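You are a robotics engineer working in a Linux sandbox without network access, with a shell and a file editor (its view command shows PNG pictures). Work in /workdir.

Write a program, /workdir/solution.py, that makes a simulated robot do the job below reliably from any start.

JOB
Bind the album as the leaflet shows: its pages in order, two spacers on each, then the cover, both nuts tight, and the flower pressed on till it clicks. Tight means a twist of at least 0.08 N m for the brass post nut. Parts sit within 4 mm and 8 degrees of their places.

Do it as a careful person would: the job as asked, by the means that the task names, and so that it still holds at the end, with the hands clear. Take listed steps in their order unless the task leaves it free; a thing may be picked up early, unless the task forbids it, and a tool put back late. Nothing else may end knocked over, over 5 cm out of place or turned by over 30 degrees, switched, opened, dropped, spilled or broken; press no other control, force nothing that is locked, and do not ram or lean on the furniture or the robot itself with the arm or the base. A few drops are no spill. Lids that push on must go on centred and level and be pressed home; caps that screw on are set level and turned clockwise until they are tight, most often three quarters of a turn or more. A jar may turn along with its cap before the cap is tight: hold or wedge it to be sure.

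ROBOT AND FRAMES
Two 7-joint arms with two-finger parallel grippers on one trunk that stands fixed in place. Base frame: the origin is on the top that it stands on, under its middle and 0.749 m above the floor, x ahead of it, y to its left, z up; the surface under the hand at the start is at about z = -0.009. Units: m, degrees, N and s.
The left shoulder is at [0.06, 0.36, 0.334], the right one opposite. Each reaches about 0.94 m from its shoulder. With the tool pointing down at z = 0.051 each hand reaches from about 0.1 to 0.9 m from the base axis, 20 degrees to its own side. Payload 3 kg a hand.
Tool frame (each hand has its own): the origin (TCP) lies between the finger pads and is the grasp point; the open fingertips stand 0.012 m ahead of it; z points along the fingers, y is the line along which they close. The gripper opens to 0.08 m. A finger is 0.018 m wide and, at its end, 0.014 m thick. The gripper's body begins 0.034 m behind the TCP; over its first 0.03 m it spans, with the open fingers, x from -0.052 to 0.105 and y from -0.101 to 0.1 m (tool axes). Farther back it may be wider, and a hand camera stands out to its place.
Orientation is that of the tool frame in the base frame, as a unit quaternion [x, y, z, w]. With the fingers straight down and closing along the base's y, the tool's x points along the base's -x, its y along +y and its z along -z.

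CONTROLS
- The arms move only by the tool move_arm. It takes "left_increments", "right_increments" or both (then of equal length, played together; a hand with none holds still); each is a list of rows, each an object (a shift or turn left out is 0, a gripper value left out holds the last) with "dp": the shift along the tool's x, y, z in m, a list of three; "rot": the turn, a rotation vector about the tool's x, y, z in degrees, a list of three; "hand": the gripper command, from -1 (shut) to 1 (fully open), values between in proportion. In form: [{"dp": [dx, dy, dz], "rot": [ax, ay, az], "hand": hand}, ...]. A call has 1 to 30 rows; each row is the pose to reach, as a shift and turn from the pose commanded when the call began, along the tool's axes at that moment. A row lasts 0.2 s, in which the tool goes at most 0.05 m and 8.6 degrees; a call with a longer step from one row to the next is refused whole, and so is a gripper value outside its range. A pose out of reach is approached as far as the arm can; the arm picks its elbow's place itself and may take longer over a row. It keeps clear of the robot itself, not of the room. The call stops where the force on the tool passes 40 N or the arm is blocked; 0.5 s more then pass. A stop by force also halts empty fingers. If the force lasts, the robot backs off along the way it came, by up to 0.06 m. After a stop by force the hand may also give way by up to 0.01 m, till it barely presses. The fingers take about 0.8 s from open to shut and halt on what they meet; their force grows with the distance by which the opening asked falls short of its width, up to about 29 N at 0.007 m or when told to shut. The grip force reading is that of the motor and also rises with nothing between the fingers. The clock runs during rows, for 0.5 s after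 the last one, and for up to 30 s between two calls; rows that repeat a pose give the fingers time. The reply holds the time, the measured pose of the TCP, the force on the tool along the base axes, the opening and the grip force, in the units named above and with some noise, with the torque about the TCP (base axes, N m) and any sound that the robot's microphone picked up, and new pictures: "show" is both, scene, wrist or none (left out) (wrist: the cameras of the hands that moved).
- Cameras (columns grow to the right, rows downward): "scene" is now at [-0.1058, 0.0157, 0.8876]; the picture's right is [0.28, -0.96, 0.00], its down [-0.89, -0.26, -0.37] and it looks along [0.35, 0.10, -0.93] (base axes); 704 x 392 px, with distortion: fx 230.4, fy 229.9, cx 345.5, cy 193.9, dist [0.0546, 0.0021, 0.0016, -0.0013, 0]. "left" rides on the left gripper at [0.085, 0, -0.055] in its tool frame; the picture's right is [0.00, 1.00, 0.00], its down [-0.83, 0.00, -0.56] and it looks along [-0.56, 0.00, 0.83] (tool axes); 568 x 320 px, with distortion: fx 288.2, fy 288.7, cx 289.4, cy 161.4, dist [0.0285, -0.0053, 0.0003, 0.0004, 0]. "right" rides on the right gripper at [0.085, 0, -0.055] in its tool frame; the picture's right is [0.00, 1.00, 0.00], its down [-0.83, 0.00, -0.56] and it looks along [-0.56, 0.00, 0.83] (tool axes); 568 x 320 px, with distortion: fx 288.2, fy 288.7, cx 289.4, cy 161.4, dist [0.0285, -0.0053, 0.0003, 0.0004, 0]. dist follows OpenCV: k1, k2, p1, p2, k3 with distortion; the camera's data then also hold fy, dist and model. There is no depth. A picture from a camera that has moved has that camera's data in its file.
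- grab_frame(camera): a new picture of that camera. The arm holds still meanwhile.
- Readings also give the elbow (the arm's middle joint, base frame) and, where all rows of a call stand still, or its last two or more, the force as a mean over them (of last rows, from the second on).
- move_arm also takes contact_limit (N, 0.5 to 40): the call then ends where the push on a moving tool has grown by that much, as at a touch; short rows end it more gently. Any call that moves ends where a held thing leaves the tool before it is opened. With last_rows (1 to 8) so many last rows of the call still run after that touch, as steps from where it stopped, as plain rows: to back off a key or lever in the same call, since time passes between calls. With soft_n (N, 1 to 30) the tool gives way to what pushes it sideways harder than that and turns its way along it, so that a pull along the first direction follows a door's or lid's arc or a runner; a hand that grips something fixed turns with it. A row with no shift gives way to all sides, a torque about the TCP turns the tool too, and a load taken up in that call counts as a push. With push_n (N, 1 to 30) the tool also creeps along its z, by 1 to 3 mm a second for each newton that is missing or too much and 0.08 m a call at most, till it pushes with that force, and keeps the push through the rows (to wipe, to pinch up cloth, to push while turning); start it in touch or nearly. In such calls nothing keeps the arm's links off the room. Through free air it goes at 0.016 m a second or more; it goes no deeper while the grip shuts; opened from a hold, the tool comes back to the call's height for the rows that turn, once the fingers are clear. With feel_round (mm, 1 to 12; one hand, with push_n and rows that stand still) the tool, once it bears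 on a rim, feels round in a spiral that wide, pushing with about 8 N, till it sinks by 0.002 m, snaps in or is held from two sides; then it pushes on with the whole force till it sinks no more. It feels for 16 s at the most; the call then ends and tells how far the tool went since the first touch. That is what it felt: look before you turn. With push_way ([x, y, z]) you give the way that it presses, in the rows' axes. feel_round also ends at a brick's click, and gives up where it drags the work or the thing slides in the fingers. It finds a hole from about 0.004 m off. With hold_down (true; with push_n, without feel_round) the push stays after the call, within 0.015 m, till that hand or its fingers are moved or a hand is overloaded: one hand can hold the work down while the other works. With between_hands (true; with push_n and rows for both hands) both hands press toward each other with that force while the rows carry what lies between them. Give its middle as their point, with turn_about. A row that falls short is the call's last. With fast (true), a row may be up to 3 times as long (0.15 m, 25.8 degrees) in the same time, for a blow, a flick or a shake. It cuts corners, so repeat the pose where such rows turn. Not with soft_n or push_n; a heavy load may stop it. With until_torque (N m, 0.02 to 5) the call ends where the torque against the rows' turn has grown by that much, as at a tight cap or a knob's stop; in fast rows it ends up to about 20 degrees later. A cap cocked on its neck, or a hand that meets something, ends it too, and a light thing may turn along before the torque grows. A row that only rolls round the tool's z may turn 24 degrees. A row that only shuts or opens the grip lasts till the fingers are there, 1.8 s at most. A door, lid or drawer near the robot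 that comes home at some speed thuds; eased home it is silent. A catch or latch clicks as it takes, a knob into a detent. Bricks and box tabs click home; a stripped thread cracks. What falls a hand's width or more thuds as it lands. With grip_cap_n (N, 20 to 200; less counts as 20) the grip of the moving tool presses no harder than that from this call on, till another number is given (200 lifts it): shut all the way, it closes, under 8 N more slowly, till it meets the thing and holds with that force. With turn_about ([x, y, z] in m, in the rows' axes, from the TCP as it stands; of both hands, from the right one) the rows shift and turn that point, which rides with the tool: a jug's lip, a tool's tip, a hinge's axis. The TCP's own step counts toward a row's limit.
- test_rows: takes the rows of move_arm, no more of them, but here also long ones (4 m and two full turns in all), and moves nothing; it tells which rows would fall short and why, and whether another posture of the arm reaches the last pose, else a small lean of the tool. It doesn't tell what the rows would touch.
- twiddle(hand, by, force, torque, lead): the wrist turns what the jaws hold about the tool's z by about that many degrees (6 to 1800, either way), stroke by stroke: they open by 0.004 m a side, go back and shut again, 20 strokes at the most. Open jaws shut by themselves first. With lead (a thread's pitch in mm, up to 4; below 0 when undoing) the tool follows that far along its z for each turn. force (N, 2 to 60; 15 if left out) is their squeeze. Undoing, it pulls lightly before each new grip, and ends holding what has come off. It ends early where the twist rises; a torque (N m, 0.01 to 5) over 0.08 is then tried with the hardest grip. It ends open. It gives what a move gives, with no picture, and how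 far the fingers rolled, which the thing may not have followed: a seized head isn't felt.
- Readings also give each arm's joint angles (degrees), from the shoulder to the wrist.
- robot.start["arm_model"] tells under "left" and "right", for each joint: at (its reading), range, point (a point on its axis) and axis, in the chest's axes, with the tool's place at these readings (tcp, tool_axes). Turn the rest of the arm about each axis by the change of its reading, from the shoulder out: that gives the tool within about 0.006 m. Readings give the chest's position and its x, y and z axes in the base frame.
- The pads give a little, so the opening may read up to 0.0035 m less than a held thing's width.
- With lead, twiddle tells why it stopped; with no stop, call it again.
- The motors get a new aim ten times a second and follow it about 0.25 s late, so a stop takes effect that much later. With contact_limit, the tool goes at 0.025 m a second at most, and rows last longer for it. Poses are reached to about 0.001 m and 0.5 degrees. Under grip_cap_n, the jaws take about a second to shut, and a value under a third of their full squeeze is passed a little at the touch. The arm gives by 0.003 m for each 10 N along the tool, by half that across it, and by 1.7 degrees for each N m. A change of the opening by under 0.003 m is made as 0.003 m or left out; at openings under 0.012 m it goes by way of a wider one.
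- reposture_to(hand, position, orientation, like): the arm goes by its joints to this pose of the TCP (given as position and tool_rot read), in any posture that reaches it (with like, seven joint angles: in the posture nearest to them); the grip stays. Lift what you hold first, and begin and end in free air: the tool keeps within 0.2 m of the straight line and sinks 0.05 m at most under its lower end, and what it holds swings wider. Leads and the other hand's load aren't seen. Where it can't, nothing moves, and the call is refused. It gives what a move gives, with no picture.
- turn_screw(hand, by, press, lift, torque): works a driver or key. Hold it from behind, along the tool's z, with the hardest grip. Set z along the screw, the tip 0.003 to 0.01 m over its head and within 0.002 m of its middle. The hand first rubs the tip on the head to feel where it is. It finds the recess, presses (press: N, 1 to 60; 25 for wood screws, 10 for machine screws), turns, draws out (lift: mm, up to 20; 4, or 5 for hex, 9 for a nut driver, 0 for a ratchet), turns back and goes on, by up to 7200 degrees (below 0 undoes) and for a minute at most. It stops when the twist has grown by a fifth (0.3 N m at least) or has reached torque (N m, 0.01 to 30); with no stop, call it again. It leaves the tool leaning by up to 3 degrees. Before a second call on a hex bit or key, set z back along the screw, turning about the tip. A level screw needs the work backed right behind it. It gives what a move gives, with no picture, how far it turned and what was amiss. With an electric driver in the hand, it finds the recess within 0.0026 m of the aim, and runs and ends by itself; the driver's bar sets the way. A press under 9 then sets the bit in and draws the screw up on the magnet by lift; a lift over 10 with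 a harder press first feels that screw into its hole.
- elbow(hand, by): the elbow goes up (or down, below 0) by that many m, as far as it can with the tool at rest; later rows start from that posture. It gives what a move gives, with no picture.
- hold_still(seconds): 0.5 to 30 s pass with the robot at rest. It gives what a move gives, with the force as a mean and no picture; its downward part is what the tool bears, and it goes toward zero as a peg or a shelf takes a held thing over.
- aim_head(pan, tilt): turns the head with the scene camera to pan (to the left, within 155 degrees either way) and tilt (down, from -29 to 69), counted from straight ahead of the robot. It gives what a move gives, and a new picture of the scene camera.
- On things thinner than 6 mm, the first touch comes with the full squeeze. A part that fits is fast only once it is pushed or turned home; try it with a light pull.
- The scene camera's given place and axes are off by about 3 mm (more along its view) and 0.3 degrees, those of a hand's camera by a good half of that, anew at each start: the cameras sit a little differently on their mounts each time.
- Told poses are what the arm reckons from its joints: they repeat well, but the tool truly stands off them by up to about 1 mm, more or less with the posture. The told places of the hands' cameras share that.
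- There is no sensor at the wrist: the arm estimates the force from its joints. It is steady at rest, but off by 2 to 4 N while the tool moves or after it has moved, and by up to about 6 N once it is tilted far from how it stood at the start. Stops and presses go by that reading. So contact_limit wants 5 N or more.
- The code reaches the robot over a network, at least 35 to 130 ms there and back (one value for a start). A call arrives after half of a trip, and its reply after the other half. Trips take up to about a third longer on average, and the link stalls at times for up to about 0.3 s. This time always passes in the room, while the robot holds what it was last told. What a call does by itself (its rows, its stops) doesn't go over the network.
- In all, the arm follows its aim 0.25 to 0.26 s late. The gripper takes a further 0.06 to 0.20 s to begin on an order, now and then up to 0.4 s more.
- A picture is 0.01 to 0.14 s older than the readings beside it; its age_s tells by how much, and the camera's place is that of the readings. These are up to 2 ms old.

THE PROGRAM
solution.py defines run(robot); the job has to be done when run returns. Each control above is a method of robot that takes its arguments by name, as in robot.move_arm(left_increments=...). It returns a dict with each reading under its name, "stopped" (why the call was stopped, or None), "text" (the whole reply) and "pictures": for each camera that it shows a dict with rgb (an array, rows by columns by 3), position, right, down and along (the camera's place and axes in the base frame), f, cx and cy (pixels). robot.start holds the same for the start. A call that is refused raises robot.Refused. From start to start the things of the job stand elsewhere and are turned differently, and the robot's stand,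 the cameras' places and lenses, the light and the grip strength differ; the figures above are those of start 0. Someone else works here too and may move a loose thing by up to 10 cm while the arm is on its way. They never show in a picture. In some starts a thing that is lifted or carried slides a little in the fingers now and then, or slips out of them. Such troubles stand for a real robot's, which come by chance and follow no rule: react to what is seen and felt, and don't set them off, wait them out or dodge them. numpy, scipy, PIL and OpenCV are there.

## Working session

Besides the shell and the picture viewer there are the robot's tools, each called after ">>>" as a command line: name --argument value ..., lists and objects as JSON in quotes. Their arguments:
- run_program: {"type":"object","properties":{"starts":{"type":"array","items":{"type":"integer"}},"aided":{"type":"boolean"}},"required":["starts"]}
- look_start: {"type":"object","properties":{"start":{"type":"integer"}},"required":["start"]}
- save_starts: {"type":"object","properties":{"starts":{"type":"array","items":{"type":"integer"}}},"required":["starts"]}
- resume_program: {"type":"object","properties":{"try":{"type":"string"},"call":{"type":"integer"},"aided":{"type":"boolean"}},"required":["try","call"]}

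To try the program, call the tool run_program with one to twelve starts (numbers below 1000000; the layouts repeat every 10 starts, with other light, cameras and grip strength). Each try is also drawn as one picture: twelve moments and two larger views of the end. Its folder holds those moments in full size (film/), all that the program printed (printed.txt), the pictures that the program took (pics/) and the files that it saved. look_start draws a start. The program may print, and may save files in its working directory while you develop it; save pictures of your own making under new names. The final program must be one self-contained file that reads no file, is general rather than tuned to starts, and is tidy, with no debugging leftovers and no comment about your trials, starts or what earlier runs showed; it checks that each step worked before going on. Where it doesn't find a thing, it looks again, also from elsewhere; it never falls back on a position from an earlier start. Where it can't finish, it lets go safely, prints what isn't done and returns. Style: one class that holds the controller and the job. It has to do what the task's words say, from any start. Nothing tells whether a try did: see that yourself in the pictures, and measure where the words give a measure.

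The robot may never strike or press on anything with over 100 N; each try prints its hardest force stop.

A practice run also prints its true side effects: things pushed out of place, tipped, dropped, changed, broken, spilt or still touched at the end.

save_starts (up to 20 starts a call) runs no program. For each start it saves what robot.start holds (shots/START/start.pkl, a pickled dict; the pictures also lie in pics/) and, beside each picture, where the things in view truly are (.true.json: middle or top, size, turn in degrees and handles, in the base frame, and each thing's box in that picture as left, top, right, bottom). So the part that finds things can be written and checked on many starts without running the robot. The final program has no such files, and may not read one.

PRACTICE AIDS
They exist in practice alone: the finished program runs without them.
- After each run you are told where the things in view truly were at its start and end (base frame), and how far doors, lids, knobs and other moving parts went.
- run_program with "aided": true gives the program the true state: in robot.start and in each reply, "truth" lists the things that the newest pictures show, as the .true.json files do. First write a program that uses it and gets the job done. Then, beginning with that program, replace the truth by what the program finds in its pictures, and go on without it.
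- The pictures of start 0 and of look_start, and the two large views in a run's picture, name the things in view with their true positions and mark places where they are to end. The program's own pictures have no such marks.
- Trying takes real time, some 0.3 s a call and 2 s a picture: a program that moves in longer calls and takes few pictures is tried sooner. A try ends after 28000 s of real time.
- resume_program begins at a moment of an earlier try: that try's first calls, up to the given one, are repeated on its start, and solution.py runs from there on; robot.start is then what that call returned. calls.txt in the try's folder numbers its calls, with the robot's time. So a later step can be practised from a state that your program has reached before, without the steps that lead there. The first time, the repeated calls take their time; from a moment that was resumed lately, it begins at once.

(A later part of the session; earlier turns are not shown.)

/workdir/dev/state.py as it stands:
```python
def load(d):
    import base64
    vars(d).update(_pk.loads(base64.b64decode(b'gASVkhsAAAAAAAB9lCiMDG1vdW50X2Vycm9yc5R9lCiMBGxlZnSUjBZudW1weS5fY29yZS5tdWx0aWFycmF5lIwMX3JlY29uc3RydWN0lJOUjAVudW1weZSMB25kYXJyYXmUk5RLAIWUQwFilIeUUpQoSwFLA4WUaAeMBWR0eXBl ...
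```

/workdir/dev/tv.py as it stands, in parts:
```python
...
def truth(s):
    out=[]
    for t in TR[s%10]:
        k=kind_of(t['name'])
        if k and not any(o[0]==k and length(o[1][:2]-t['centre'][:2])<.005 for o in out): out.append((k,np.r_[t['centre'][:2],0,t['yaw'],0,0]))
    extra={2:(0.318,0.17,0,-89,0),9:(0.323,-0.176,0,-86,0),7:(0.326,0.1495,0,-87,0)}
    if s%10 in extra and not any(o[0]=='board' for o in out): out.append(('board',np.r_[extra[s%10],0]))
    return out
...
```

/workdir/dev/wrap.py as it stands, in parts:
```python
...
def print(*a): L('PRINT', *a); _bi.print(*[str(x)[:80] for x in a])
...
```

```bash
cd /workdir; python - <<'E'
import pickle, numpy as np
t=pickle.load(open('dev/truth.pkl','rb'))
for L in (3,6,7):
    print(L)
    x=t[L]
    print(type(x), len(x))
    for e in (x.items() if isinstance(x,dict) else x):
        print('  ', str(e)[:150])
E
cat dev/w.py dev/w16.py dev/w20.py dev/w50.py
```

```text
3
<class 'list'> 30
   {'name': 'pink album page', 'centre': [0.495, 0.648, -0.004], 'size': [0.126, 0.086, 0.01], 'yaw': 13.0, 'tilt': 0, 'foot_top_z': [-0.009, 0.001]}
   {'name': 'yellow album page', 'centre': [0.239, 0.438, -0.004], 'size': [0.126, 0.086, 0.01], 'yaw': 19.0, 'tilt': 0, 'foot_top_z': [-0.009, 0.001]}
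   {'name': 'green album page', 'centre': [0.401, -0.19, -0.004], 'size': [0.126, 0.086, 0.01], 'yaw': 13.0, 'tilt': 0, 'foot_top_z': [-0.009, 0.001]}
   {'name': 'blue album page', 'centre': [0.303, 0.666, -0.004], 'size': [0.126, 0.086, 0.01], 'yaw': 18.0, 'tilt': 0, 'foot_top_z': [-0.009, 0.001]}
   {'name': 'orange album page', 'centre': [0.445, 0.448, -0.004], 'size': [0.126, 0.086, 0.01], 'yaw': -93.0, 'tilt': 0, 'foot_top_z': [-0.009, 0.001]}
   {'name': 'brown spacer', 'centre': [0.438, 0.163, -0.005], 'size': [0.016, 0.015, 0.008], 'yaw': -104.0, 'tilt': 0, 'foot_top_z': [-0.009, -0.001]}
   {'name': 'teal front cover', 'centre': [0.354, 0.063, -0.003], 'size': [0.13, 0.09, 0.011], 'yaw': 61.0, 'tilt': 0, 'foot_top_z': [-0.009, 0.002]}
   {'name': 'brass post nut', 'centre': [0.209, -0.126, -0.003], 'size': [0.022, 0.022, 0.011], 'yaw': 34.0, 'tilt': 0, 'foot_top_z': [-0.009, 0.002]}
   {'name': 'brass post nut', 'centre': [0.257, -0.171, -0.003], 'size': [0.022, 0.022, 0.011], 'yaw': 96.0, 'tilt': 0, 'foot_top_z': [-0.009, 0.002]}
   {'name': 'white flower', 'centre': [0.149, -0.251, -0.004], 'size': [0.025, 0.025, 0.009], 'yaw': -100.0, 'tilt': 0, 'foot_top_z': [-0.009, 0.0]}
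   {'name': 'shadow box leaflet', 'centre': [0.475, -0.743, 0.124], 'size': [0.42, 0.193, 0.265], 'yaw': -96.0, 'tilt': 0, 'foot_top_z': [-0.009, 0.256]}
   {'name': 'blue ink refill', 'centre': [0.189, 0.95, 0.021], 'size': [0.022, 0.022, 0.06], 'yaw': -91.0, 'tilt': 0, 'foot_top_z': [-0.009, 0.051]}
   {'name': 'pink dauber', 'centre': [0.128, 0.957, 0.017], 'size': [0.028, 0.028, 0.052], 'yaw': -101.0, 'tilt': 0, 'foot_top_z': [-0.009, 0.043]}
   {'name': 'white glazed frame', 'centre': [0.261, -0.459, -0.003], 'size': [0.214, 0.184, 0.012], 'yaw': -95.0, 'tilt': 0, 'foot_top_z': [-0.009, 0.003
   {'name': 'brown spacer', 'centre': [0.148, 0.255, -0.005], 'size': [0.016, 0.015, 0.008], 'yaw': 115.0, 'tilt': 0, 'foot_top_z': [-0.009, -0.001]}
   {'name': 'brown spacer', 'centre': [0.233, 0.138, -0.005], 'size': [0.016, 0.015, 0.008], 'yaw': 118.0, 'tilt': 0, 'foot_top_z': [-0.009, -0.001]}
   {'name': 'brown spacer', 'centre': [0.091, 0.117, -0.005], 'size': [0.016, 0.015, 0.008], 'yaw': 53.0, 'tilt': 0, 'foot_top_z': [-0.009, -0.001]}
   {'name': 'brown spacer', 'centre': [0.259, -0.106, -0.005], 'size': [0.016, 0.015, 0.008], 'yaw': -160.0, 'tilt': 0, 'foot_top_z': [-0.009, -0.001]}
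   {'name': 'brown spacer', 'centre': [0.193, 0.248, -0.005], 'size': [0.016, 0.015, 0.008], 'yaw': -106.0, 'tilt': 0, 'foot_top_z': [-0.009, -0.001]}
   {'name': 'brown spacer', 'centre': [0.294, -0.13, -0.005], 'size': [0.016, 0.015, 0.008], 'yaw': 29.0, 'tilt': 0, 'foot_top_z': [-0.009, -0.001]}
   {'name': 'brown spacer', 'centre': [0.227, -0.062, -0.005], 'size': [0.016, 0.015, 0.008], 'yaw': 66.0, 'tilt': 0, 'foot_top_z': [-0.009, -0.001]}
   {'name': 'brass corner cap', 'centre': [0.358, -0.315, -0.003], 'size': [0.016, 0.016, 0.011], 'yaw': -96.0, 'tilt': 0, 'foot_top_z': [-0.009, 0.002]}
   {'name': 'teal shadow case', 'centre': [0.232, -0.715, 0.021], 'size': [0.21, 0.18, 0.048], 'yaw': -96.0, 'tilt': 0, 'foot_top_z': [-0.003, 0.046]}
   {'name': 'long white divider', 'centre': [0.101, -0.952, 0.005], 'size': [0.191, 0.004, 0.02], 'yaw': -96.0, 'tilt': 0, 'foot_top_z': [-0.005, 0.015]}
   {'name': 'short pink divider', 'centre': [0.135, -0.956, 0.005], 'size': [0.161, 0.004, 0.02], 'yaw': -96.0, 'tilt': 0, 'foot_top_z': [-0.005, 0.015]}
   {'name': 'divider holder', 'centre': [0.152, -0.958, -0.003], 'size': [0.14, 0.128, 0.011], 'yaw': -96.0, 'tilt': 0, 'foot_top_z': [-0.009, 0.002]}
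   {'name': 'brown spacer', 'centre': [0.381, 0.362, -0.005], 'size': [0.016, 0.015, 0.008], 'yaw': -61.0, 'tilt': 0, 'foot_top_z': [-0.009, -0.001]}
   {'name': 'brown spacer', 'centre': [0.199, 0.313, -0.005], 'size': [0.016, 0.015, 0.008], 'yaw': 134.0, 'tilt': 0, 'foot_top_z': [-0.009, -0.001]}
   {'name': 'album leaflet', 'centre': [0.595, 0.229, 0.124], 'size': [0.42, 0.193, 0.265], 'yaw': -94.0, 'tilt': 0, 'foot_top_z': [-0.009, 0.256], 'box'
   {'name': 'teal back board', 'centre': [0.341, 0.248, 0.028], 'size': [0.13, 0.09, 0.063], 'yaw': -96.0, 'tilt': 0, 'foot_top_z': [-0.003, 0.06], 'box'
6
<class 'list'> 31
   {'name': 'pink album page', 'centre': [0.414, 0.601, -0.002], 'size': [0.126, 0.086, 0.01], 'yaw': -153.0, 'tilt': 0, 'foot_top_z': [-0.007, 0.003]}
   {'name': 'yellow album page', 'centre': [0.194, 0.456, -0.002], 'size': [0.126, 0.086, 0.01], 'yaw': -107.0, 'tilt': 0, 'foot_top_z': [-0.007, 0.003]}
   {'name': 'green album page', 'centre': [0.421, -0.052, -0.002], 'size': [0.126, 0.086, 0.01], 'yaw': 177.0, 'tilt': 0, 'foot_top_z': [-0.007, 0.003]}
   {'name': 'brown spacer', 'centre': [0.303, 0.527, -0.003], 'size': [0.016, 0.015, 0.008], 'yaw': -56.0, 'tilt': 0, 'foot_top_z': [-0.007, 0.001]}
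   {'name': 'blue album page', 'centre': [0.277, 0.776, -0.002], 'size': [0.126, 0.086, 0.01], 'yaw': -113.0, 'tilt': 0, 'foot_top_z': [-0.007, 0.003]}
   {'name': 'brown spacer', 'centre': [0.447, 0.43, -0.003], 'size': [0.016, 0.015, 0.008], 'yaw': 45.0, 'tilt': 0, 'foot_top_z': [-0.007, 0.001]}
   {'name': 'orange album page', 'centre': [0.207, 0.606, -0.002], 'size': [0.126, 0.086, 0.01], 'yaw': 3.0, 'tilt': 0, 'foot_top_z': [-0.007, 0.003]}
   {'name': 'teal front cover', 'centre': [0.429, 0.228, -0.001], 'size': [0.13, 0.09, 0.011], 'yaw': -87.0, 'tilt': 0, 'foot_top_z': [-0.007, 0.004]}
   {'name': 'brass post nut', 'centre': [0.162, 0.004, -0.001], 'size': [0.022, 0.022, 0.011], 'yaw': 67.0, 'tilt': 0, 'foot_top_z': [-0.007, 0.004]}
   {'name': 'brass post nut', 'centre': [0.561, 0.127, -0.001], 'size': [0.022, 0.022, 0.011], 'yaw': 37.0, 'tilt': 0, 'foot_top_z': [-0.007, 0.004]}
   {'name': 'white flower', 'centre': [0.392, 0.094, -0.002], 'size': [0.025, 0.025, 0.009], 'yaw': 15.0, 'tilt': 0, 'foot_top_z': [-0.007, 0.002]}
   {'name': 'shadow box leaflet', 'centre': [0.584, -0.542, 0.126], 'size': [0.42, 0.193, 0.265], 'yaw': -92.0, 'tilt': 0, 'foot_top_z': [-0.007, 0.258]}
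   {'name': 'teal shadow case', 'centre': [0.341, -0.536, 0.023], 'size': [0.21, 0.18, 0.048], 'yaw': -92.0, 'tilt': 0, 'foot_top_z': [-0.001, 0.048]}
   {'name': 'brown spacer', 'centre': [0.137, 0.28, -0.003], 'size': [0.016, 0.015, 0.008], 'yaw': -66.0, 'tilt': 0, 'foot_top_z': [-0.007, 0.001]}
   {'name': 'brown spacer', 'centre': [0.344, 0.124, -0.003], 'size': [0.016, 0.015, 0.008], 'yaw': -153.0, 'tilt': 0, 'foot_top_z': [-0.007, 0.001]}
   {'name': 'brown spacer', 'centre': [0.299, 0.093, -0.003], 'size': [0.016, 0.015, 0.008], 'yaw': -163.0, 'tilt': 0, 'foot_top_z': [-0.007, 0.001]}
   {'name': 'brown spacer', 'centre': [0.262, 0.199, -0.003], 'size': [0.016, 0.015, 0.008], 'yaw': 20.0, 'tilt': 0, 'foot_top_z': [-0.007, 0.001]}
   {'name': 'brass corner cap', 'centre': [0.267, -0.122, -0.001], 'size': [0.016, 0.016, 0.011], 'yaw': -92.0, 'tilt': 0, 'foot_top_z': [-0.007, 0.004]}
   {'name': 'brass corner cap', 'centre': [0.432, -0.126, -0.001], 'size': [0.016, 0.016, 0.011], 'yaw': -92.0, 'tilt': 0, 'foot_top_z': [-0.007, 0.004]}
   {'name': 'white glazed frame', 'centre': [0.348, -0.278, -0.001], 'size': [0.214, 0.184, 0.012], 'yaw': -91.0, 'tilt': 0, 'foot_top_z': [-0.007, 0.005
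   {'name': 'long white divider', 'centre': [0.23, -0.783, 0.007], 'size': [0.191, 0.004, 0.02], 'yaw': -92.0, 'tilt': 0, 'foot_top_z': [-0.003, 0.017]}
   {'name': 'short pink divider', 'centre': [0.264, -0.784, 0.007], 'size': [0.161, 0.004, 0.02], 'yaw': -92.0, 'tilt': 0, 'foot_top_z': [-0.003, 0.017]}
   {'name': 'divider holder', 'centre': [0.281, -0.784, -0.001], 'size': [0.14, 0.128, 0.011], 'yaw': -92.0, 'tilt': 0, 'foot_top_z': [-0.007, 0.004]}
   {'name': 'brown spacer', 'centre': [0.384, 0.331, -0.003], 'size': [0.016, 0.015, 0.008], 'yaw': -46.0, 'tilt': 0, 'foot_top_z': [-0.007, 0.001]}
   {'name': 'brown spacer', 'centre': [0.295, 0.293, -0.003], 'size': [0.016, 0.015, 0.008], 'yaw': -97.0, 'tilt': 0, 'foot_top_z': [-0.007, 0.001]}
   {'name': 'brown spacer', 'centre': [0.345, 0.296, -0.003], 'size': [0.016, 0.015, 0.008], 'yaw': 135.0, 'tilt': 0, 'foot_top_z': [-0.007, 0.001]}
   {'name': 'brown spacer', 'centre': [0.231, 0.323, -0.003], 'size': [0.016, 0.015, 0.008], 'yaw': -29.0, 'tilt': 0, 'foot_top_z': [-0.007, 0.001]}
   {'name': 'album leaflet', 'centre': [0.601, 0.463, 0.126], 'size': [0.42, 0.193, 0.265], 'yaw': -92.0, 'tilt': 0, 'foot_top_z': [-0.007, 0.258], 'box'
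   {'name': 'teal back board', 'centre': [0.366, 0.434, 0.03], 'size': [0.13, 0.09, 0.063], 'yaw': -92.0, 'tilt': 0, 'foot_top_z': [-0.001, 0.062], 'box'
   {'name': 'brass corner cap', 'centre': [0.377, -0.125, -0.001], 'size': [0.016, 0.016, 0.011], 'yaw': -92.0, 'tilt': 0, 'foot_top_z': [-0.007, 0.004],
   {'name': 'brass corner cap', 'centre': [0.322, -0.123, -0.001], 'size': [0.016, 0.016, 0.011], 'yaw': -92.0, 'tilt': 0, 'foot_top_z': [-0.007, 0.004],
7
<class 'list'> 25
   {'name': 'pink album page', 'centre': [0.447, 0.544, 0.003], 'size': [0.126, 0.086, 0.01], 'yaw': -55.0, 'tilt': 0, 'foot_top_z': [-0.002, 0.008]}
   {'name': 'brown spacer', 'centre': [0.077, 0.191, 0.002], 'size': [0.016, 0.015, 0.008], 'yaw': -122.0, 'tilt': 0, 'foot_top_z': [-0.002, 0.006]}
   {'name': 'yellow album page', 'centre': [0.24, 0.325, 0.003], 'size': [0.126, 0.086, 0.01], 'yaw': -170.0, 'tilt': 0, 'foot_top_z': [-0.002, 0.008]}
   {'name': 'green album page', 'centre': [0.412, -0.256, 0.003], 'size': [0.126, 0.086, 0.01], 'yaw': -158.0, 'tilt': 0, 'foot_top_z': [-0.002, 0.008]}
   {'name': 'brown spacer', 'centre': [0.109, -0.064, 0.002], 'size': [0.016, 0.015, 0.008], 'yaw': -154.0, 'tilt': 0, 'foot_top_z': [-0.002, 0.006]}
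   {'name': 'blue album page', 'centre': [0.162, 0.476, 0.003], 'size': [0.126, 0.086, 0.01], 'yaw': 18.0, 'tilt': 0, 'foot_top_z': [-0.002, 0.008]}
   {'name': 'brown spacer', 'centre': [0.088, -0.187, 0.002], 'size': [0.016, 0.015, 0.008], 'yaw': 95.0, 'tilt': 0, 'foot_top_z': [-0.002, 0.006]}
   {'name': 'orange album page', 'centre': [0.185, 0.151, 0.003], 'size': [0.126, 0.086, 0.01], 'yaw': 105.0, 'tilt': 0, 'foot_top_z': [-0.002, 0.008]}
   {'name': 'brown spacer', 'centre': [0.13, -0.021, 0.002], 'size': [0.016, 0.015, 0.008], 'yaw': 25.0, 'tilt': 0, 'foot_top_z': [-0.002, 0.006]}
   {'name': 'brown spacer', 'centre': [0.298, -0.234, 0.002], 'size': [0.016, 0.015, 0.008], 'yaw': -7.0, 'tilt': 0, 'foot_top_z': [-0.002, 0.006]}
   {'name': 'teal front cover', 'centre': [0.371, -0.011, 0.003], 'size': [0.13, 0.09, 0.011], 'yaw': -95.0, 'tilt': 0, 'foot_top_z': [-0.002, 0.009]}
   {'name': 'brass post nut', 'centre': [0.274, -0.039, 0.003], 'size': [0.022, 0.022, 0.011], 'yaw': -18.0, 'tilt': 0, 'foot_top_z': [-0.002, 0.009]}
   {'name': 'brass post nut', 'centre': [0.255, -0.101, 0.003], 'size': [0.022, 0.022, 0.011], 'yaw': -100.0, 'tilt': 0, 'foot_top_z': [-0.002, 0.009]}
   {'name': 'white flower', 'centre': [0.182, 0.047, 0.002], 'size': [0.025, 0.025, 0.009], 'yaw': 36.0, 'tilt': 0, 'foot_top_z': [-0.002, 0.007]}
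   {'name': 'blue ink refill', 'centre': [0.056, 0.814, 0.028], 'size': [0.022, 0.022, 0.06], 'yaw': -82.0, 'tilt': 0, 'foot_top_z': [-0.002, 0.058]}
   {'name': 'yellow ink refill', 'centre': [0.052, 0.878, 0.028], 'size': [0.022, 0.022, 0.06], 'yaw': -87.0, 'tilt': 0, 'foot_top_z': [-0.002, 0.058]}
   {'name': 'brown spacer', 'centre': [0.298, -0.14, 0.002], 'size': [0.016, 0.015, 0.008], 'yaw': 153.0, 'tilt': 0, 'foot_top_z': [-0.002, 0.006]}
   {'name': 'brown spacer', 'centre': [0.47, -0.124, 0.002], 'size': [0.016, 0.015, 0.008], 'yaw': 43.0, 'tilt': 0, 'foot_top_z': [-0.002, 0.006]}
   {'name': 'brown spacer', 'centre': [0.44, 0.123, 0.002], 'size': [0.016, 0.015, 0.008], 'yaw': -132.0, 'tilt': 0, 'foot_top_z': [-0.002, 0.006]}
   {'name': 'brown spacer', 'centre': [0.201, -0.068, 0.002], 'size': [0.016, 0.015, 0.008], 'yaw': -108.0, 'tilt': 0, 'foot_top_z': [-0.002, 0.006]}
   {'name': 'brown spacer', 'centre': [0.427, 0.205, 0.002], 'size': [0.016, 0.015, 0.008], 'yaw': 129.0, 'tilt': 0, 'foot_top_z': [-0.002, 0.006]}
   {'name': 'pink dauber', 'centre': [-0.005, 0.811, 0.024], 'size': [0.028, 0.028, 0.052], 'yaw': -92.0, 'tilt': 0, 'foot_top_z': [-0.002, 0.05]}
   {'name': 'oak ink caddy', 'centre': [0.174, 0.887, 0.009], 'size': [0.17, 0.158, 0.022], 'yaw': -87.0, 'tilt': 0, 'foot_top_z': [-0.002, 0.02]}
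   {'name': 'blue dauber', 'centre': [-0.009, 0.875, 0.024], 'size': [0.028, 0.028, 0.052], 'yaw': -82.0, 'tilt': 0, 'foot_top_z': [-0.002, 0.05]}
   {'name': 'album leaflet', 'centre': [0.591, 0.193, 0.13], 'size': [0.42, 0.193, 0.265], 'yaw': -84.0, 'tilt': 0, 'foot_top_z': [-0.002, 0.263], 'box':
import sys,time,glob,re,pickle
exec(''.join(open(f).read() for f in sorted(glob.glob('/workdir/src/[a-f]_*.py'))))
from u import picpath,gap_at,state,loadpic,bgr,grid
np.set_printoptions(suppress=True,linewidth=220,precision=3,legacy='1.25')
def mm(p): return np.r_[np.asarray(p[:3]) * 1000, p[3:]].round(2)
import functools
@functools.cache
def mount(run):
    L=open(f'/workdir/runs/{run.replace("_","_start")}/log.txt').readlines()
    l=[l for l in L if l.startswith('SURVEY cpu')][0]
    pics=[loadpic(picpath(run,c)) for c in map(int,re.findall(r'  #(\d+) grab_frame',''.join(L))[:12])]
    return {k:(v[:3]/1000,cast_of(pics[:6] if k=='left' else pics[6:])) for k,v in eval(l[l.index('{'):],{'array':np.array}).items()}
def getview(run,call):
    pic=loadpic(picpath(run,call)); h,g=gap_at(run,call); v=make_view(pic,g,*mount(run)[h]); v.pic=pic; v.hand=h; return v
def logged(run,what):
    out=[];n=0
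    for l in open(f'/workdir/runs/{run.replace("_","_start")}/log.txt'):
        if m:=re.match(r'  #(\d+)',l): n=int(m.group(1))
        if l.startswith('   fit '+what):
            p=np.array(re.search(r'\[(.*?)\]',l).group(1).split(),float); p[:3]/=1000; p=np.pad(p,(0,6-len(p))); out.append((n,p))
    return out
def crop(v,point,half=28,S=5,pts=(),gamma=.8):
    u,w=project(v,point).round().astype(int); im=cv2.copyMakeBorder(bgr(v.pic),half,half,half,half,0)[w:w+2*half,u:u+2*half]
    im=cv2.resize((255*(im/255.)**gamma).astype(np.uint8),None,fx=S,fy=S,interpolation=cv2.INTER_CUBIC)
    for P,c in zip(pts,[(0,0,255),(255,255,0),(255,0,255)]):
        for a,b in project(v,P): cv2.circle(im,(int((a-u+half+.5)*S),int((b-w+half+.5)*S)),1,c,-1)
    return im
from w import *
def survey_views(run,first=0):
    d='/workdir/runs/'+run.replace('_','_start')
    calls=[int(m.group(1)) for l in open(d+'/log.txt') if (m:=re.match(r'  #(\d+) grab_frame',l)) and int(m.group(1))>=first][:12]
    pics=[loadpic(picpath(run,c)) for c in calls]; me=[(mount_error_of(p),cast_of(p)) for p in (pics[:6],pics[6:])]
    V=[make_view(p,.08,*me[i//6]) for i,p in enumerate(pics)]
    for v,p in zip(V,pics): v.pic=p
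    return V
if __name__=='__main__':
    V=survey_views('019_46'); ims=[]
    for P in (level((.3452,.2952,-.0096)),level((.220,.6318,-.0096))):
        for v in nearest_views(V,on(P,outline_of('spacer')[:,:3]*2)):
            p,s=judge(v,'spacer',P,.0007); f=ring_tone(v,raised(p,.008),.0053); print(s,f,ring_tone(v,raised(p,.008),.001)-f); ims.append(crop(v,P[:3],20,4))
    grid(ims,8,'a')
# offline listing of small parts for a survey: RUN:CALL[:setbacks]
from w16 import *
class R:
    class Refused(Exception): pass
    start={}
def binder(run,call):
    d=AlbumBinder(R)
    try: vars(d).update(state(run,call))
    except ValueError: vars(d).update(state('022_'+run.split('_')[1],0))
    if run[:3] in ('024','025') and call>200: d.done=max(d.done,1)
    d.pile=max([BOARD_FACE]+[p[2]+SIZE[k][2] for _,k,p in d.steps[:d.done] if k in SHEETS])
    from w19 import things
    d.first_look=SimpleNamespace(views=survey_views(run,0),places=[p for k,p in things(run) if k in SMALL_PARTS],sheets={k:p for k,p in things(run) if k in SHEETS},complete=SMALL_PARTS) if call else None
    return d
if __name__=='__main__':
  for a in sys.argv[1:]:
    run,call=a.split(':')[:2]; call=int(call); d=binder(run,call); d.setbacks=1; V=survey_views(run,call); d.things=[]; t=time.time()
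    d.list_sheets(V); k=d.appraise; allf=[]
    def ap(*a):
        r=k(*a); allf.append(SimpleNamespace(kind=r[0],pose=r[1],score=r[2])); return r
    d.appraise=ap
    d.list_small_parts(V)
    show=lambda t:f"{t.kind}({t.pose[0]*1000:.0f},{t.pose[1]*1000:.0f},{(t.pose[2]-d.table)*1000:.0f}){t.score:.2f}"
    print(a,'cpu %.0f'%(time.time()-t),'cands',len(allf),'missing',[d.missing(p) for p in SMALL_PARTS],'LISTED',*[show(t) for t in d.things if t.kind not in SHEETS and (t.score<.97 or t.kind not in SMALL_PARTS or t.pose[2]>d.table+.002)],
      '| REST',*[show(t) for t in sorted(allf,key=lambda t:-t.score) if .6<t.score<=1 and not any(length((t.pose-x.pose)[:2])==0 for x in d.things)][:4],flush=True)
from w20 import *
d=binder('031_114',760)
print(d.spare_room('right',np.array([[50,51,28,108,-6,10,-48.]]),d.solids())*1000)
h=make_hold('right','nut',0,-25); p=level((.1826,.304,-.0053),120); P,A=tool_for(h,p)
q=follow('right',np.array([[50,51,28,108,-6,10,-48.]]),np.array([.1833,.3029,.0207]),A); print(d.spare_room('right',q,d.solids())*1000)
q=follow('right',q,P,A); print(d.spare_room('right',q,d.solids())*1000)
ims=[]
for run,call,P in (('031_114',757,(.183,.302,-.0053)),('031_114',863,(.183,.302,-.0053)),('031_102',0,(.2215,-.208,-.0058)),('031_102',647,(.2215,-.208,-.0058))):
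    V=survey_views(run,call); P=level(P); print(run,call,'agreement',agreement(V,'nut',P)[1],'sharp',sharpness(V,'nut',agreement(V,'nut',P)[0]))
    d=binder(run,max(call,100))
    if call: print('   appraise',d.appraise(V,'nut',P))
    near=nearest_views(V,'nut',P)
    for v in (near+near[-1:]*4)[:4]: ims.append(crop(v,P[:3],24,4))
    for v in near:
        p,s=judge(v,'nut',P,.0007); f=ring_tone(v,raised(p,.011),.0073); 
        found=[round(x[2],2) for x in find_small_parts(v,P[2],lambda q:length((q-P[:3])[:2])<.015,call>0) if x[0]=='nut']
        print('   ',round(s,2),f,ring_tone(v,raised(p,.011),.001)-f,found)
grid(ims,8,'a')
```

```bash
cd /workdir; W=110 ./lg 037_127 0 40 | grep grab | tr '\n' ' '; for r in 123 126 136 127; do grep "^SURVEY cpu" runs/037_start$r/log.txt | head -1 | cut -c90-300; done; diff src_v7/c_vis.py src/c_vis.py
```

```text
 #11 grab_frame left  #13 grab_frame left  #15 grab_frame left  #17 grab_frame left  #19 grab_frame left  #21 grab_frame left  #25 grab_frame right  #27 grab_frame right  #29 grab_frame right  #31 grab_frame right  #33 grab_frame right  #35 grab_frame right .  ] {'left': array([-0.449, -0.009, -0.871,  1.042,  0.972,  0.975]), 'right': array([-0.538,  1.459, -0.107,  0.943,  0.993,  1.067])}
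0.  ] {'left': array([ 1.943,  0.305, -0.414,  1.079,  0.983,  0.905]), 'right': array([ 0.213, -0.178, -2.178,  1.003,  0.996,  0.998])}
.  ] {'left': array([ 0.794,  1.616, -0.535,  0.992,  0.99 ,  1.024]), 'right': array([-3.493, -0.464,  3.065,  0.991,  0.998,  1.015])}
.  ] {'left': array([-1.58 , -0.605,  2.879,  1.004,  0.996,  0.981]), 'right': array([ 0.368,  0.606, -1.343,  1.05 ,  0.998,  0.929])}
269c269
<                 'nut': -0.2 < red < 0.7 and likeness(face, 'nut') > 0.3,
---
>                 'nut': (-0.4 if light > GLARE else -0.2) < red < 0.7 and likeness(face, 'nut') > 0.3,
```

```bash
cd /workdir; C=3 S=0.8 ./pp 037_127 11 13 15 17 19 21 25 27 29 31 33 35; cp v/a.png v/b.png; C=3 S=0.8 ./pp 037_123 11 13 15 17 19 21 25 27 29 31 33 35
```

```text
(no output)
```

View /workdir/v/b.png

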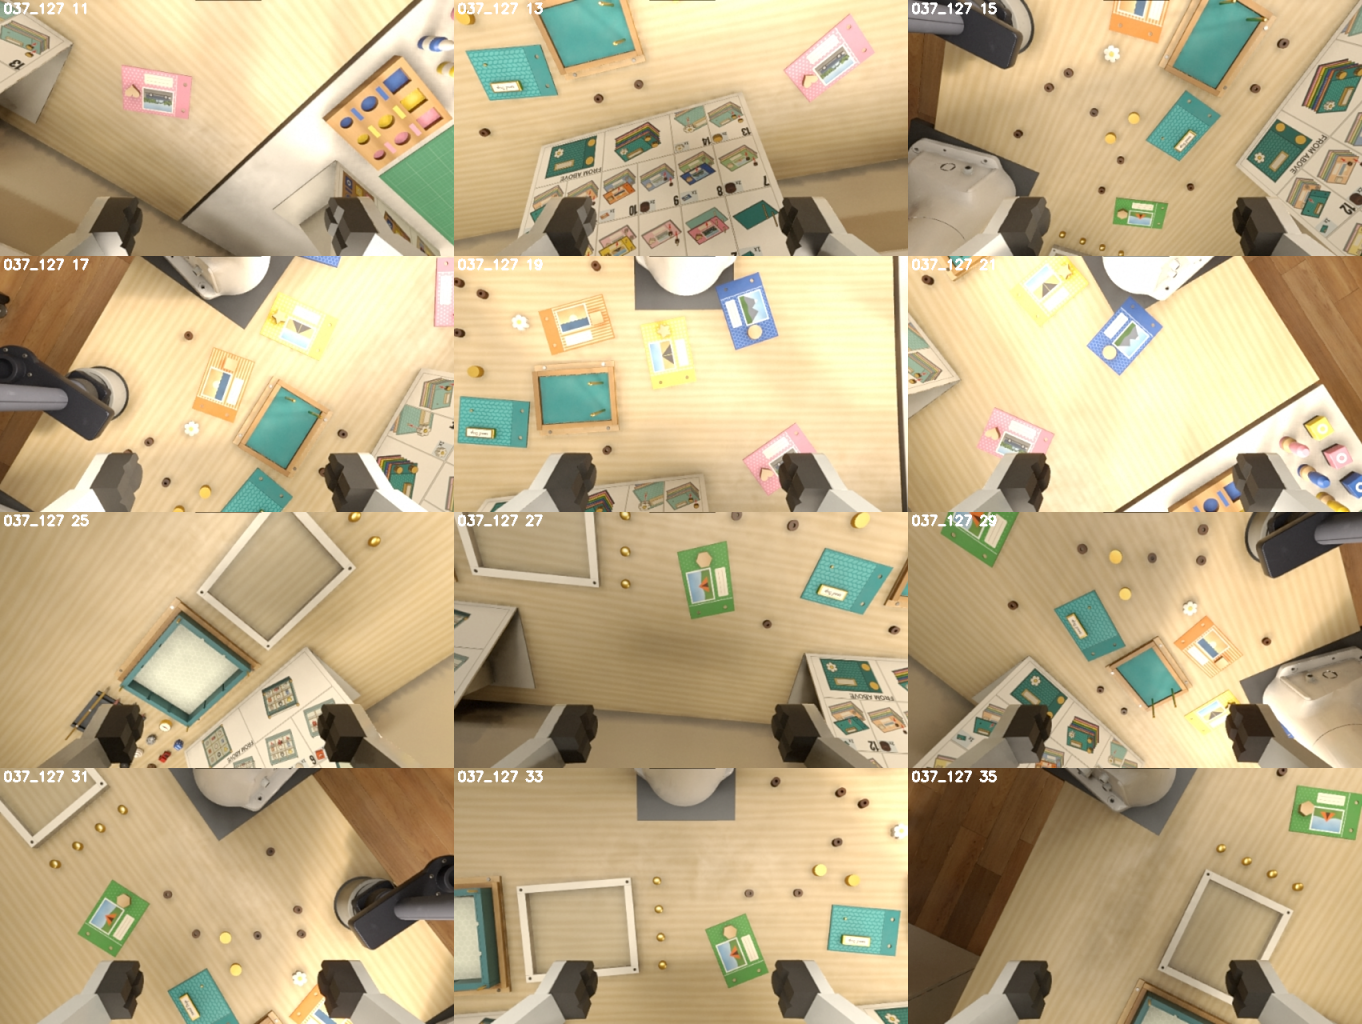

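View /workdir/v/a.png

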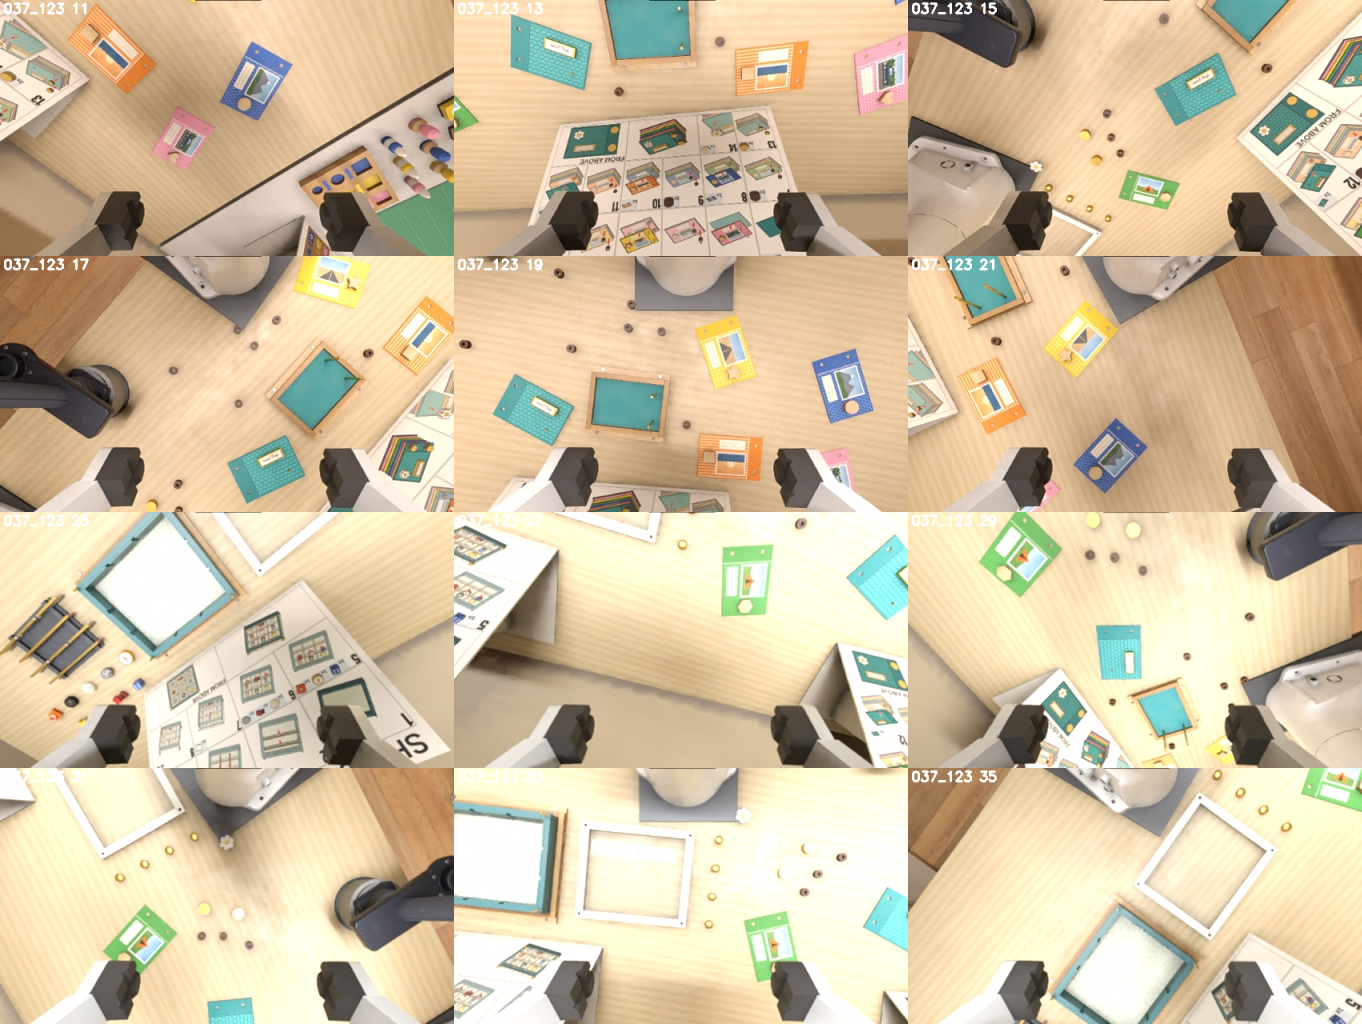

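```bash
cd /workdir; grep -n "FEEL_FOR" runs/037_start126/log.txt | head -3; n=$(grep "FEEL_FOR" runs/037_start126/log.txt | head -1 | sed 's/.*call \([0-9]*\).*/\1/'); W=230 ./lg 037_126 $n $((n+22)) | grep -v "fit\|judge"; cat dev/x5.py; C=3 S=0.8 ./pp 037_126 17 19 29 037_136 17 19 29
```

```text
1035:FEEL_FOR_SPACER [call 648 t 988.0 cpu 170]
1136:FEEL_FOR_SPACER [call 728 t 1149.8 cpu 232]
1244:FEEL_FOR_SPACER [call 815 t 1322.2 cpu 299]
 #648 rep right {} t 988.0 [ 239.9 -671.5 380.8] F [-1.2, 2.1, -0.9] T 0.07 gap 0.0797 q [-59 -36 -1 145 0 71 0] 
SURVEY cpu 36.9 table -0.008199999999999999 board [365.87 433.38 -8.2 -92.1 0. 0. ] {left: array([ 2.029, 0.324, -0.494, 1.08 , 0.983, 0.901]), right: array([ 0.458, -0.22 , -2.382, 1.005, 0.996, 0.996])}
 thing cover [429.27 225.78 -8.2 -87.49 0. 0. ] 0.98
 thing flower [391.13 92.41 -8.2 -15.31 0. 0. ] 1.00
 thing nut [160.63 2.68 -8.2 0. 0. 0. ] 0.99
 thing nut [560.21 126.46 -8.2 0. 0. 0. ] 1.00
 thing edgewise spacer [ 33.04 266.88 -8.2 93.85 0. 0. ] 0.74
PRINT Trouble with the near spacer on the orange page: no spacer is within reach
ADD spacer [-52. -26. 52.] [call 648 t 988.0 cpu 170]
FEEL_FOR_SPACER [call 648 t 988.0 cpu 170]
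 #649 rep left {} t 1021.0 [389.5 240.5 169.7] F [0.8, 0.2, 0.3] T 0.06 gap 0.0797 q [ 19 -16 1 164 0 32 -4] 
 #650 rep left {} t 1022.9 [191.3 186. 106.6] F [-1.6, -2.2, 1.5] T 0.05 gap 0.0797 q [ 56 6 6 155 -12 71 -4] 
 #651 left {n: 1, hand: 0.1} t 1024.1 [191.5 186. 106.5] F [-1.6, -2.2, 1.6] T 0.04 gap 0.0449 q [ 56 6 6 155 -12 71 -4] 
 #652 left {n: 5, dp: [0.5, 0.1, 113.4]} t 1025.7 [168.3 272.8 37.4] F [-0.9, -2.9, 0.9] T 0.03 gap 0.0449 q [ 53 14 2 166 -21 51 1] 
 #653 left {cl: 9, n: 8, dp: [-13.7, -0.0, 27.3]} t 1028.1 [165.7 283.7 14.3] F [-1.6, 0.1, 2.7] T 0.19 gap 0.0449 q [ 52 20 0 166 -25 46 3] STOP stopped in row 8 the force on the tool changed by as much as was asked; the commande
PRINT Trouble with the near spacer on the orange page: the fingers met something above the spacer
 #654 left {n: 4, dp: [15.4, -0.1, -29.1]} t 1029.5 [169.7 270.3 44.4] F [-2.4, -2.2, -0.5] T -0.08 gap 0.0449 q [ 52 13 2 166 -21 53 0] 
 #655 left {n: 6, dp: [-0.1, -0.5, -101.6]} t 1031.3 [189.7 192.5 106.8] F [-0.4, -2.5, 1.6] T 0.08 gap 0.0449 q [ 54 6 7 156 -12 70 -4] 
ADD spacer [-52. -26. 52.] [call 655 t 1031.3 cpu 173]
SURVEY begins
 #656 rep left {} t 1034.0 [482.3 205.4 339.9] F [-0.6, -0.9, -0.2] T 0.01 gap 0.0449 q [ 19 -17 1 136 0 61 -5] 
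 #657 rep left {} t 1037.8 [240.6 671.5 380.3] F [-1.1, 1.1, -1.2] T -0.04 gap 0.0449 q [-58 -36 -1 145 -1 70 1] 
 #658 left {n: 1, hand: 1.0} t 1039.0 [240.6 671.5 380.3] F [-1.1, 1.1, -1.3] T -0.04 gap 0.0797 q [-58 -36 -1 145 -1 70 1] 
 #659 rep left {} t 1040.0 [254. 651.8 340.2] F [-2.0, -0.7, 0.6] T 0.0 gap 0.0797 q [-56 -36 0 152 0 65 0] 
 #660 rep left {} t 1041.3 [283.5 654.9 359.8] F [-1.0, -0.8, -0.2] T -0.06 gap 0.0797 q [-52 -28 -1 141 -1 75 1] 
 #661 grab_frame left
 #662 rep left {} t 1043.8 [430.3 346.8 359.8] F [0.8, 1.6, 2.0] T 0.07 gap 0.0797 q [ 2 -28 0 141 0 75 0] 
 #663 grab_frame left
 #664 rep left {} t 1046.2 [408. 67.8 419.8] F [-1.2, 0.5, 2.1] T 0.04 gap 0.0797 q [ 46 -17 -4 123 -2 78 -14] 
 #665 rep left {} t 1047.5 [287.7 68.7 359.6] F [-0.8, 0.2, 0.0] T -0.14 gap 0.0797 q [ 50 -28 2 141 1 75 -1] 
 #666 grab_frame left
 #667 rep left {} t 1049.0 [258.6 148.1 359.5] F [-0.1, -0.8, -0.4] T 0.0 gap 0.0797 q [ 47 -25 0 138 0 99 0] 
 #668 grab_frame left
 #669 rep left {} t 1051.6 [347.5 400.4 359.9] F [-1.1, -1.1, -0.7] T -0.24 gap 0.0797 q [ -8 -25 0 138 0 99 0] 
 #670 grab_frame left
def experiment(d):
    d.persist('a', d.get_ready)
    def fetch(way):
        try: d.pick(way); L('RESULT got', d.hold.kind, d.hold.lean, d.gap(d.hold.hand))
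        except RuntimeError as e: L('RESULT', e); print(e)
        d.free_hands()
    for P in ((.073, -.014), (.325, .335), (.168, -.405), (.137, .28), (.158, -.401)):
        for t in list(d.things):
            if length(t.pose[:2] - P) < .006 and (way := d.choose(t.kind, [t.pose])): fetch(way)
    for kind in ('flower', 'nut', 'spacer'):
        ways = [w for p in d.listed(kind)[:3] for w in d.ways_to_take(kind, p, [make_hold(h, kind, 0, 52, 0, s) for h in HANDS for s in (-1, 1)])]
        if ways: fetch(min(ways, key=d.effort))
```

View /workdir/v/a.png

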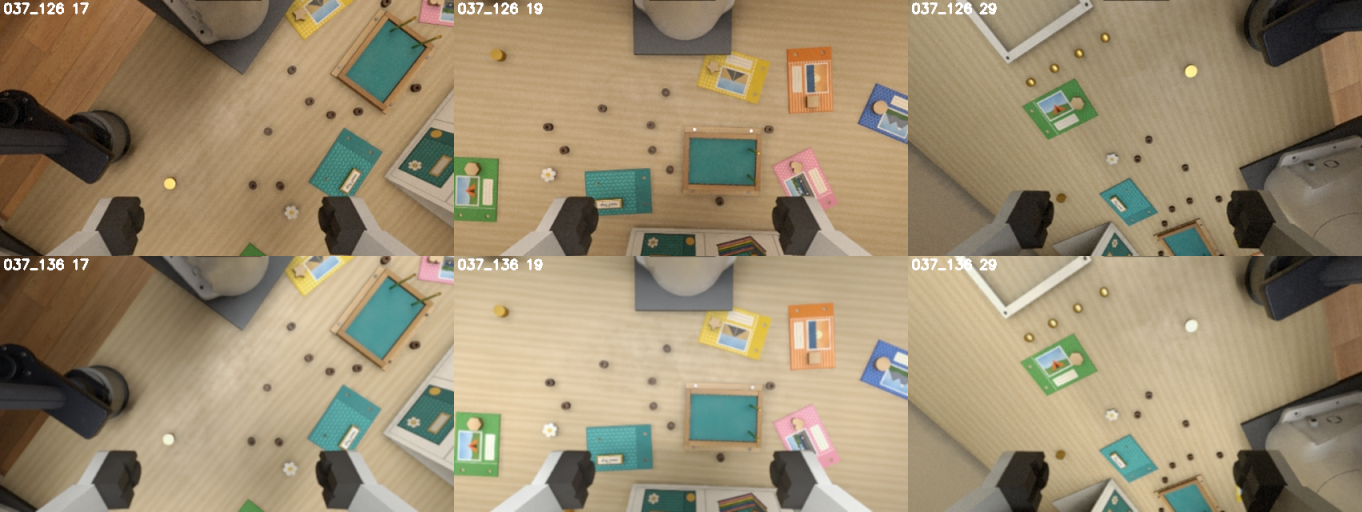

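```bash
cd /workdir; grep -n "PICK" runs/036_start106/log.txt | head -3; n=$(grep "PICK" runs/036_start106/log.txt | head -1 | sed 's/.*call \([0-9]*\).*/\1/'); W=200 ./lg 036_106 $n $((n+16)) | grep -v "judge"; for f in runs/*_start*6/log.txt; do echo -n "$f "; awk '/^SURVEY cpu/{n++} n==1&&/thing spacer \[ ?13[0-9]/' $f | head -1; echo; done | grep -v "^$" | tail -24
```

```text
68:PICK left spacer turn 0 lean 15 [444.76 428.36  -1.65 180.     0.     0.  ] cost 7.22 [call 45 t 106.5 cpu 49]
102:PICK left spacer turn 0 lean 52 [135.33 277.5   -1.4  345.     0.     0.  ] cost 0.83 [call 74 t 151.2 cpu 64]
130:PICK left flower turn 0 lean 52 [388.53  92.16  -1.54 285.15   0.     0.  ] cost 0.85 [call 96 t 197.0 cpu 66]
 #45 right {n: 6, dp: [0.0, -0.0, -102.9]} t 106.5 [249.2 -18.5 113.7] F [0.9, 1.2, -1.3] T -0.04 gap 0.0259 q [ 58 1 3 158 0 21 1] 
PICK left spacer turn 0 lean 15 [444.76 428.36 -1.65 180. 0. 0. ] cost 7.22 [call 45 t 106.5 cpu 49]
 #46 rep right {} t 111.5 [ 483.1 -206. 339.7] F [-0.8, 0.0, -0.4] T 0.04 gap 0.0259 q [ 20 -17 0 136 0 61 2] 
 #47 rep right {} t 115.2 [ 240.1 -671.1 379.9] F [1.5, 1.3, -1.9] T -0.04 gap 0.0259 q [-58 -36 -1 146 -1 70 1] 
 #48 rep left {} t 116.7 [346.1 561.7 339.7] F [-2.4, -0.3, -2.1] T 0.0 gap 0.0799 q [-35 -36 0 152 0 64 2] 
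 #49 rep left {} t 120.6 [422.6 428.6 112.7] F [-1.6, -2.4, -0.5] T 0.17 gap 0.0799 q [ 9 11 -33 145 -134 -17 -66] 
 #50 left {n: 1, hand: -0.4} t 121.8 [423.1 428.1 112.8] F [-2.2, -1.5, -1.9] T 0.15 gap 0.0259 q [ 9 11 -33 145 -134 -17 -65] 
 #51 grab_frame left
 fit spacer [447.44 429.88 -1.65 180. 0. 0. ] d [ 2.68 1.52 -0. 0. 0. 0. ] sup 0.90/0.70 vis 1.00 med 0.55
 #52 left {n: 3, dp: [2.8, -1.8, 72.3]} t 123.0 [444.8 429.8 44. ] F [-0.7, -2.2, -1.1] T 0.0 gap 0.0259 q [ -33 22 9 142 -124 -4 -81] 
 #53 grab_frame left
 fit spacer [446.55 429.72 -1.65 180. 0. 0. ] d [-0.89 -0.16 0. 0. 0. 0. ] sup 0.83/0.67 vis 1.00 med 0.71
 #54 left {cl: 9, n: 7, dp: [-5.3, 0.1, 26.8]} t 125.1 [446.8 430.2 16.8] F [-2.2, 0.2, -0.1] T 0.09 gap 0.0259 q [ -40 28 16 140 -130 1 -77] 
 #55 left {cl: 7, n: 12, dp: [-3.1, 0.5, 10.6]} t 127.2 [446.8 429.7 13.2] F [-1.0, -1.3, -0.2] T 0.23 gap 0.0259 q [ -40 29 16 140 -130 1 -77] STOP stopped in row 7 the force on the tool changed by a
 #56 left {n: 1, dp: [0.0, -0.0, -1.1]} t 127.9 [445.6 429.7 14.4] F [0.5, -2.4, -0.8] T 0.2 gap 0.0259 q [ -40 29 16 140 -130 1 -77] 
 #57 left {n: 1, hand: -1.0} t 129.1 [445.6 429.7 14.3] F [0.5, -2.4, -0.8] T 0.2 gap 0.0146 q [ -40 29 16 140 -130 1 -77] 
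 #58 left {n: 4, dp: [5.0, 0.0, -29.7]} t 130.5 [443.6 429.5 44.8] F [-1.9, -1.0, -1.4] T 0.09 gap 0.0146 q [ -34 22 9 142 -124 -4 -81] 
 #59 left {n: 4, dp: [-0.7, -0.2, -71.4]} t 131.8 [423.9 430.2 113.4] F [-0.1, -3.1, -1.8] T 0.09 gap 0.0146 q [ 12 12 -37 145 -131 -17 -70] 
SET_DOWN [call 59 t 131.8 cpu 49]
 #60 REFUSED rep left [-44. 13. -4. 135. 0. 46. -3.] [0.365 0.697 0.114] it found no way there; nothing moved
 #61 rep left {} t 134.2 [471.6 472.7 118.3] F [-1.1, -2.0, -1.6] T 0.11 gap 0.0146 q [ 0 11 -28 144 -116 -8 -60] 
runs/007_start16/log.txt 
runs/015_start36/log.txt     thing spacer [137.22 277.98  -1.44   0.     0.     0.  ] 1.00
runs/015_start46/log.txt 
runs/018_start46/log.txt 
runs/019_start36/log.txt     thing spacer [137.25 278.07  -1.33   0.     0.     0.  ] 1.00
runs/019_start46/log.txt 
runs/020_start46/log.txt 
runs/022_start56/log.txt     thing spacer [136.75 280.11  -3.86   0.     0.     0.  ] 1.00
runs/022_start66/log.txt 
runs/023_start56/log.txt     thing spacer [136.62 280.18  -4.18   0.     0.     0.  ] 1.00
runs/026_start76/log.txt     thing spacer [136.16 277.03  -5.69   0.     0.     0.  ] 0.97
runs/026_start86/log.txt 
runs/027_start86/log.txt     thing spacer [137.06 281.4    2.02   0.     0.     0.  ] 1.00
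runs/029_start96/log.txt     thing spacer [136.46 280.35   1.86   0.     0.     0.  ] 1.00
runs/031_start106/log.txt     thing spacer [135.   278.41   0.6    0.     0.     0.  ] 1.00
runs/033_start106/log.txt     thing spacer [134.94 277.39  -0.8    0.     0.     0.  ] 1.00
runs/033_start96/log.txt     thing spacer [136.48 280.23   2.44   0.     0.     0.  ] 1.00
runs/034_start106/log.txt 
runs/036_start106/log.txt     thing spacer [135.33 277.5    0.57   0.     0.     0.  ] 1.00
runs/036_start96/log.txt     thing spacer [136.2  280.74   2.49   0.     0.     0.  ] 1.00
runs/037_start126/log.txt 
runs/037_start136/log.txt 
```

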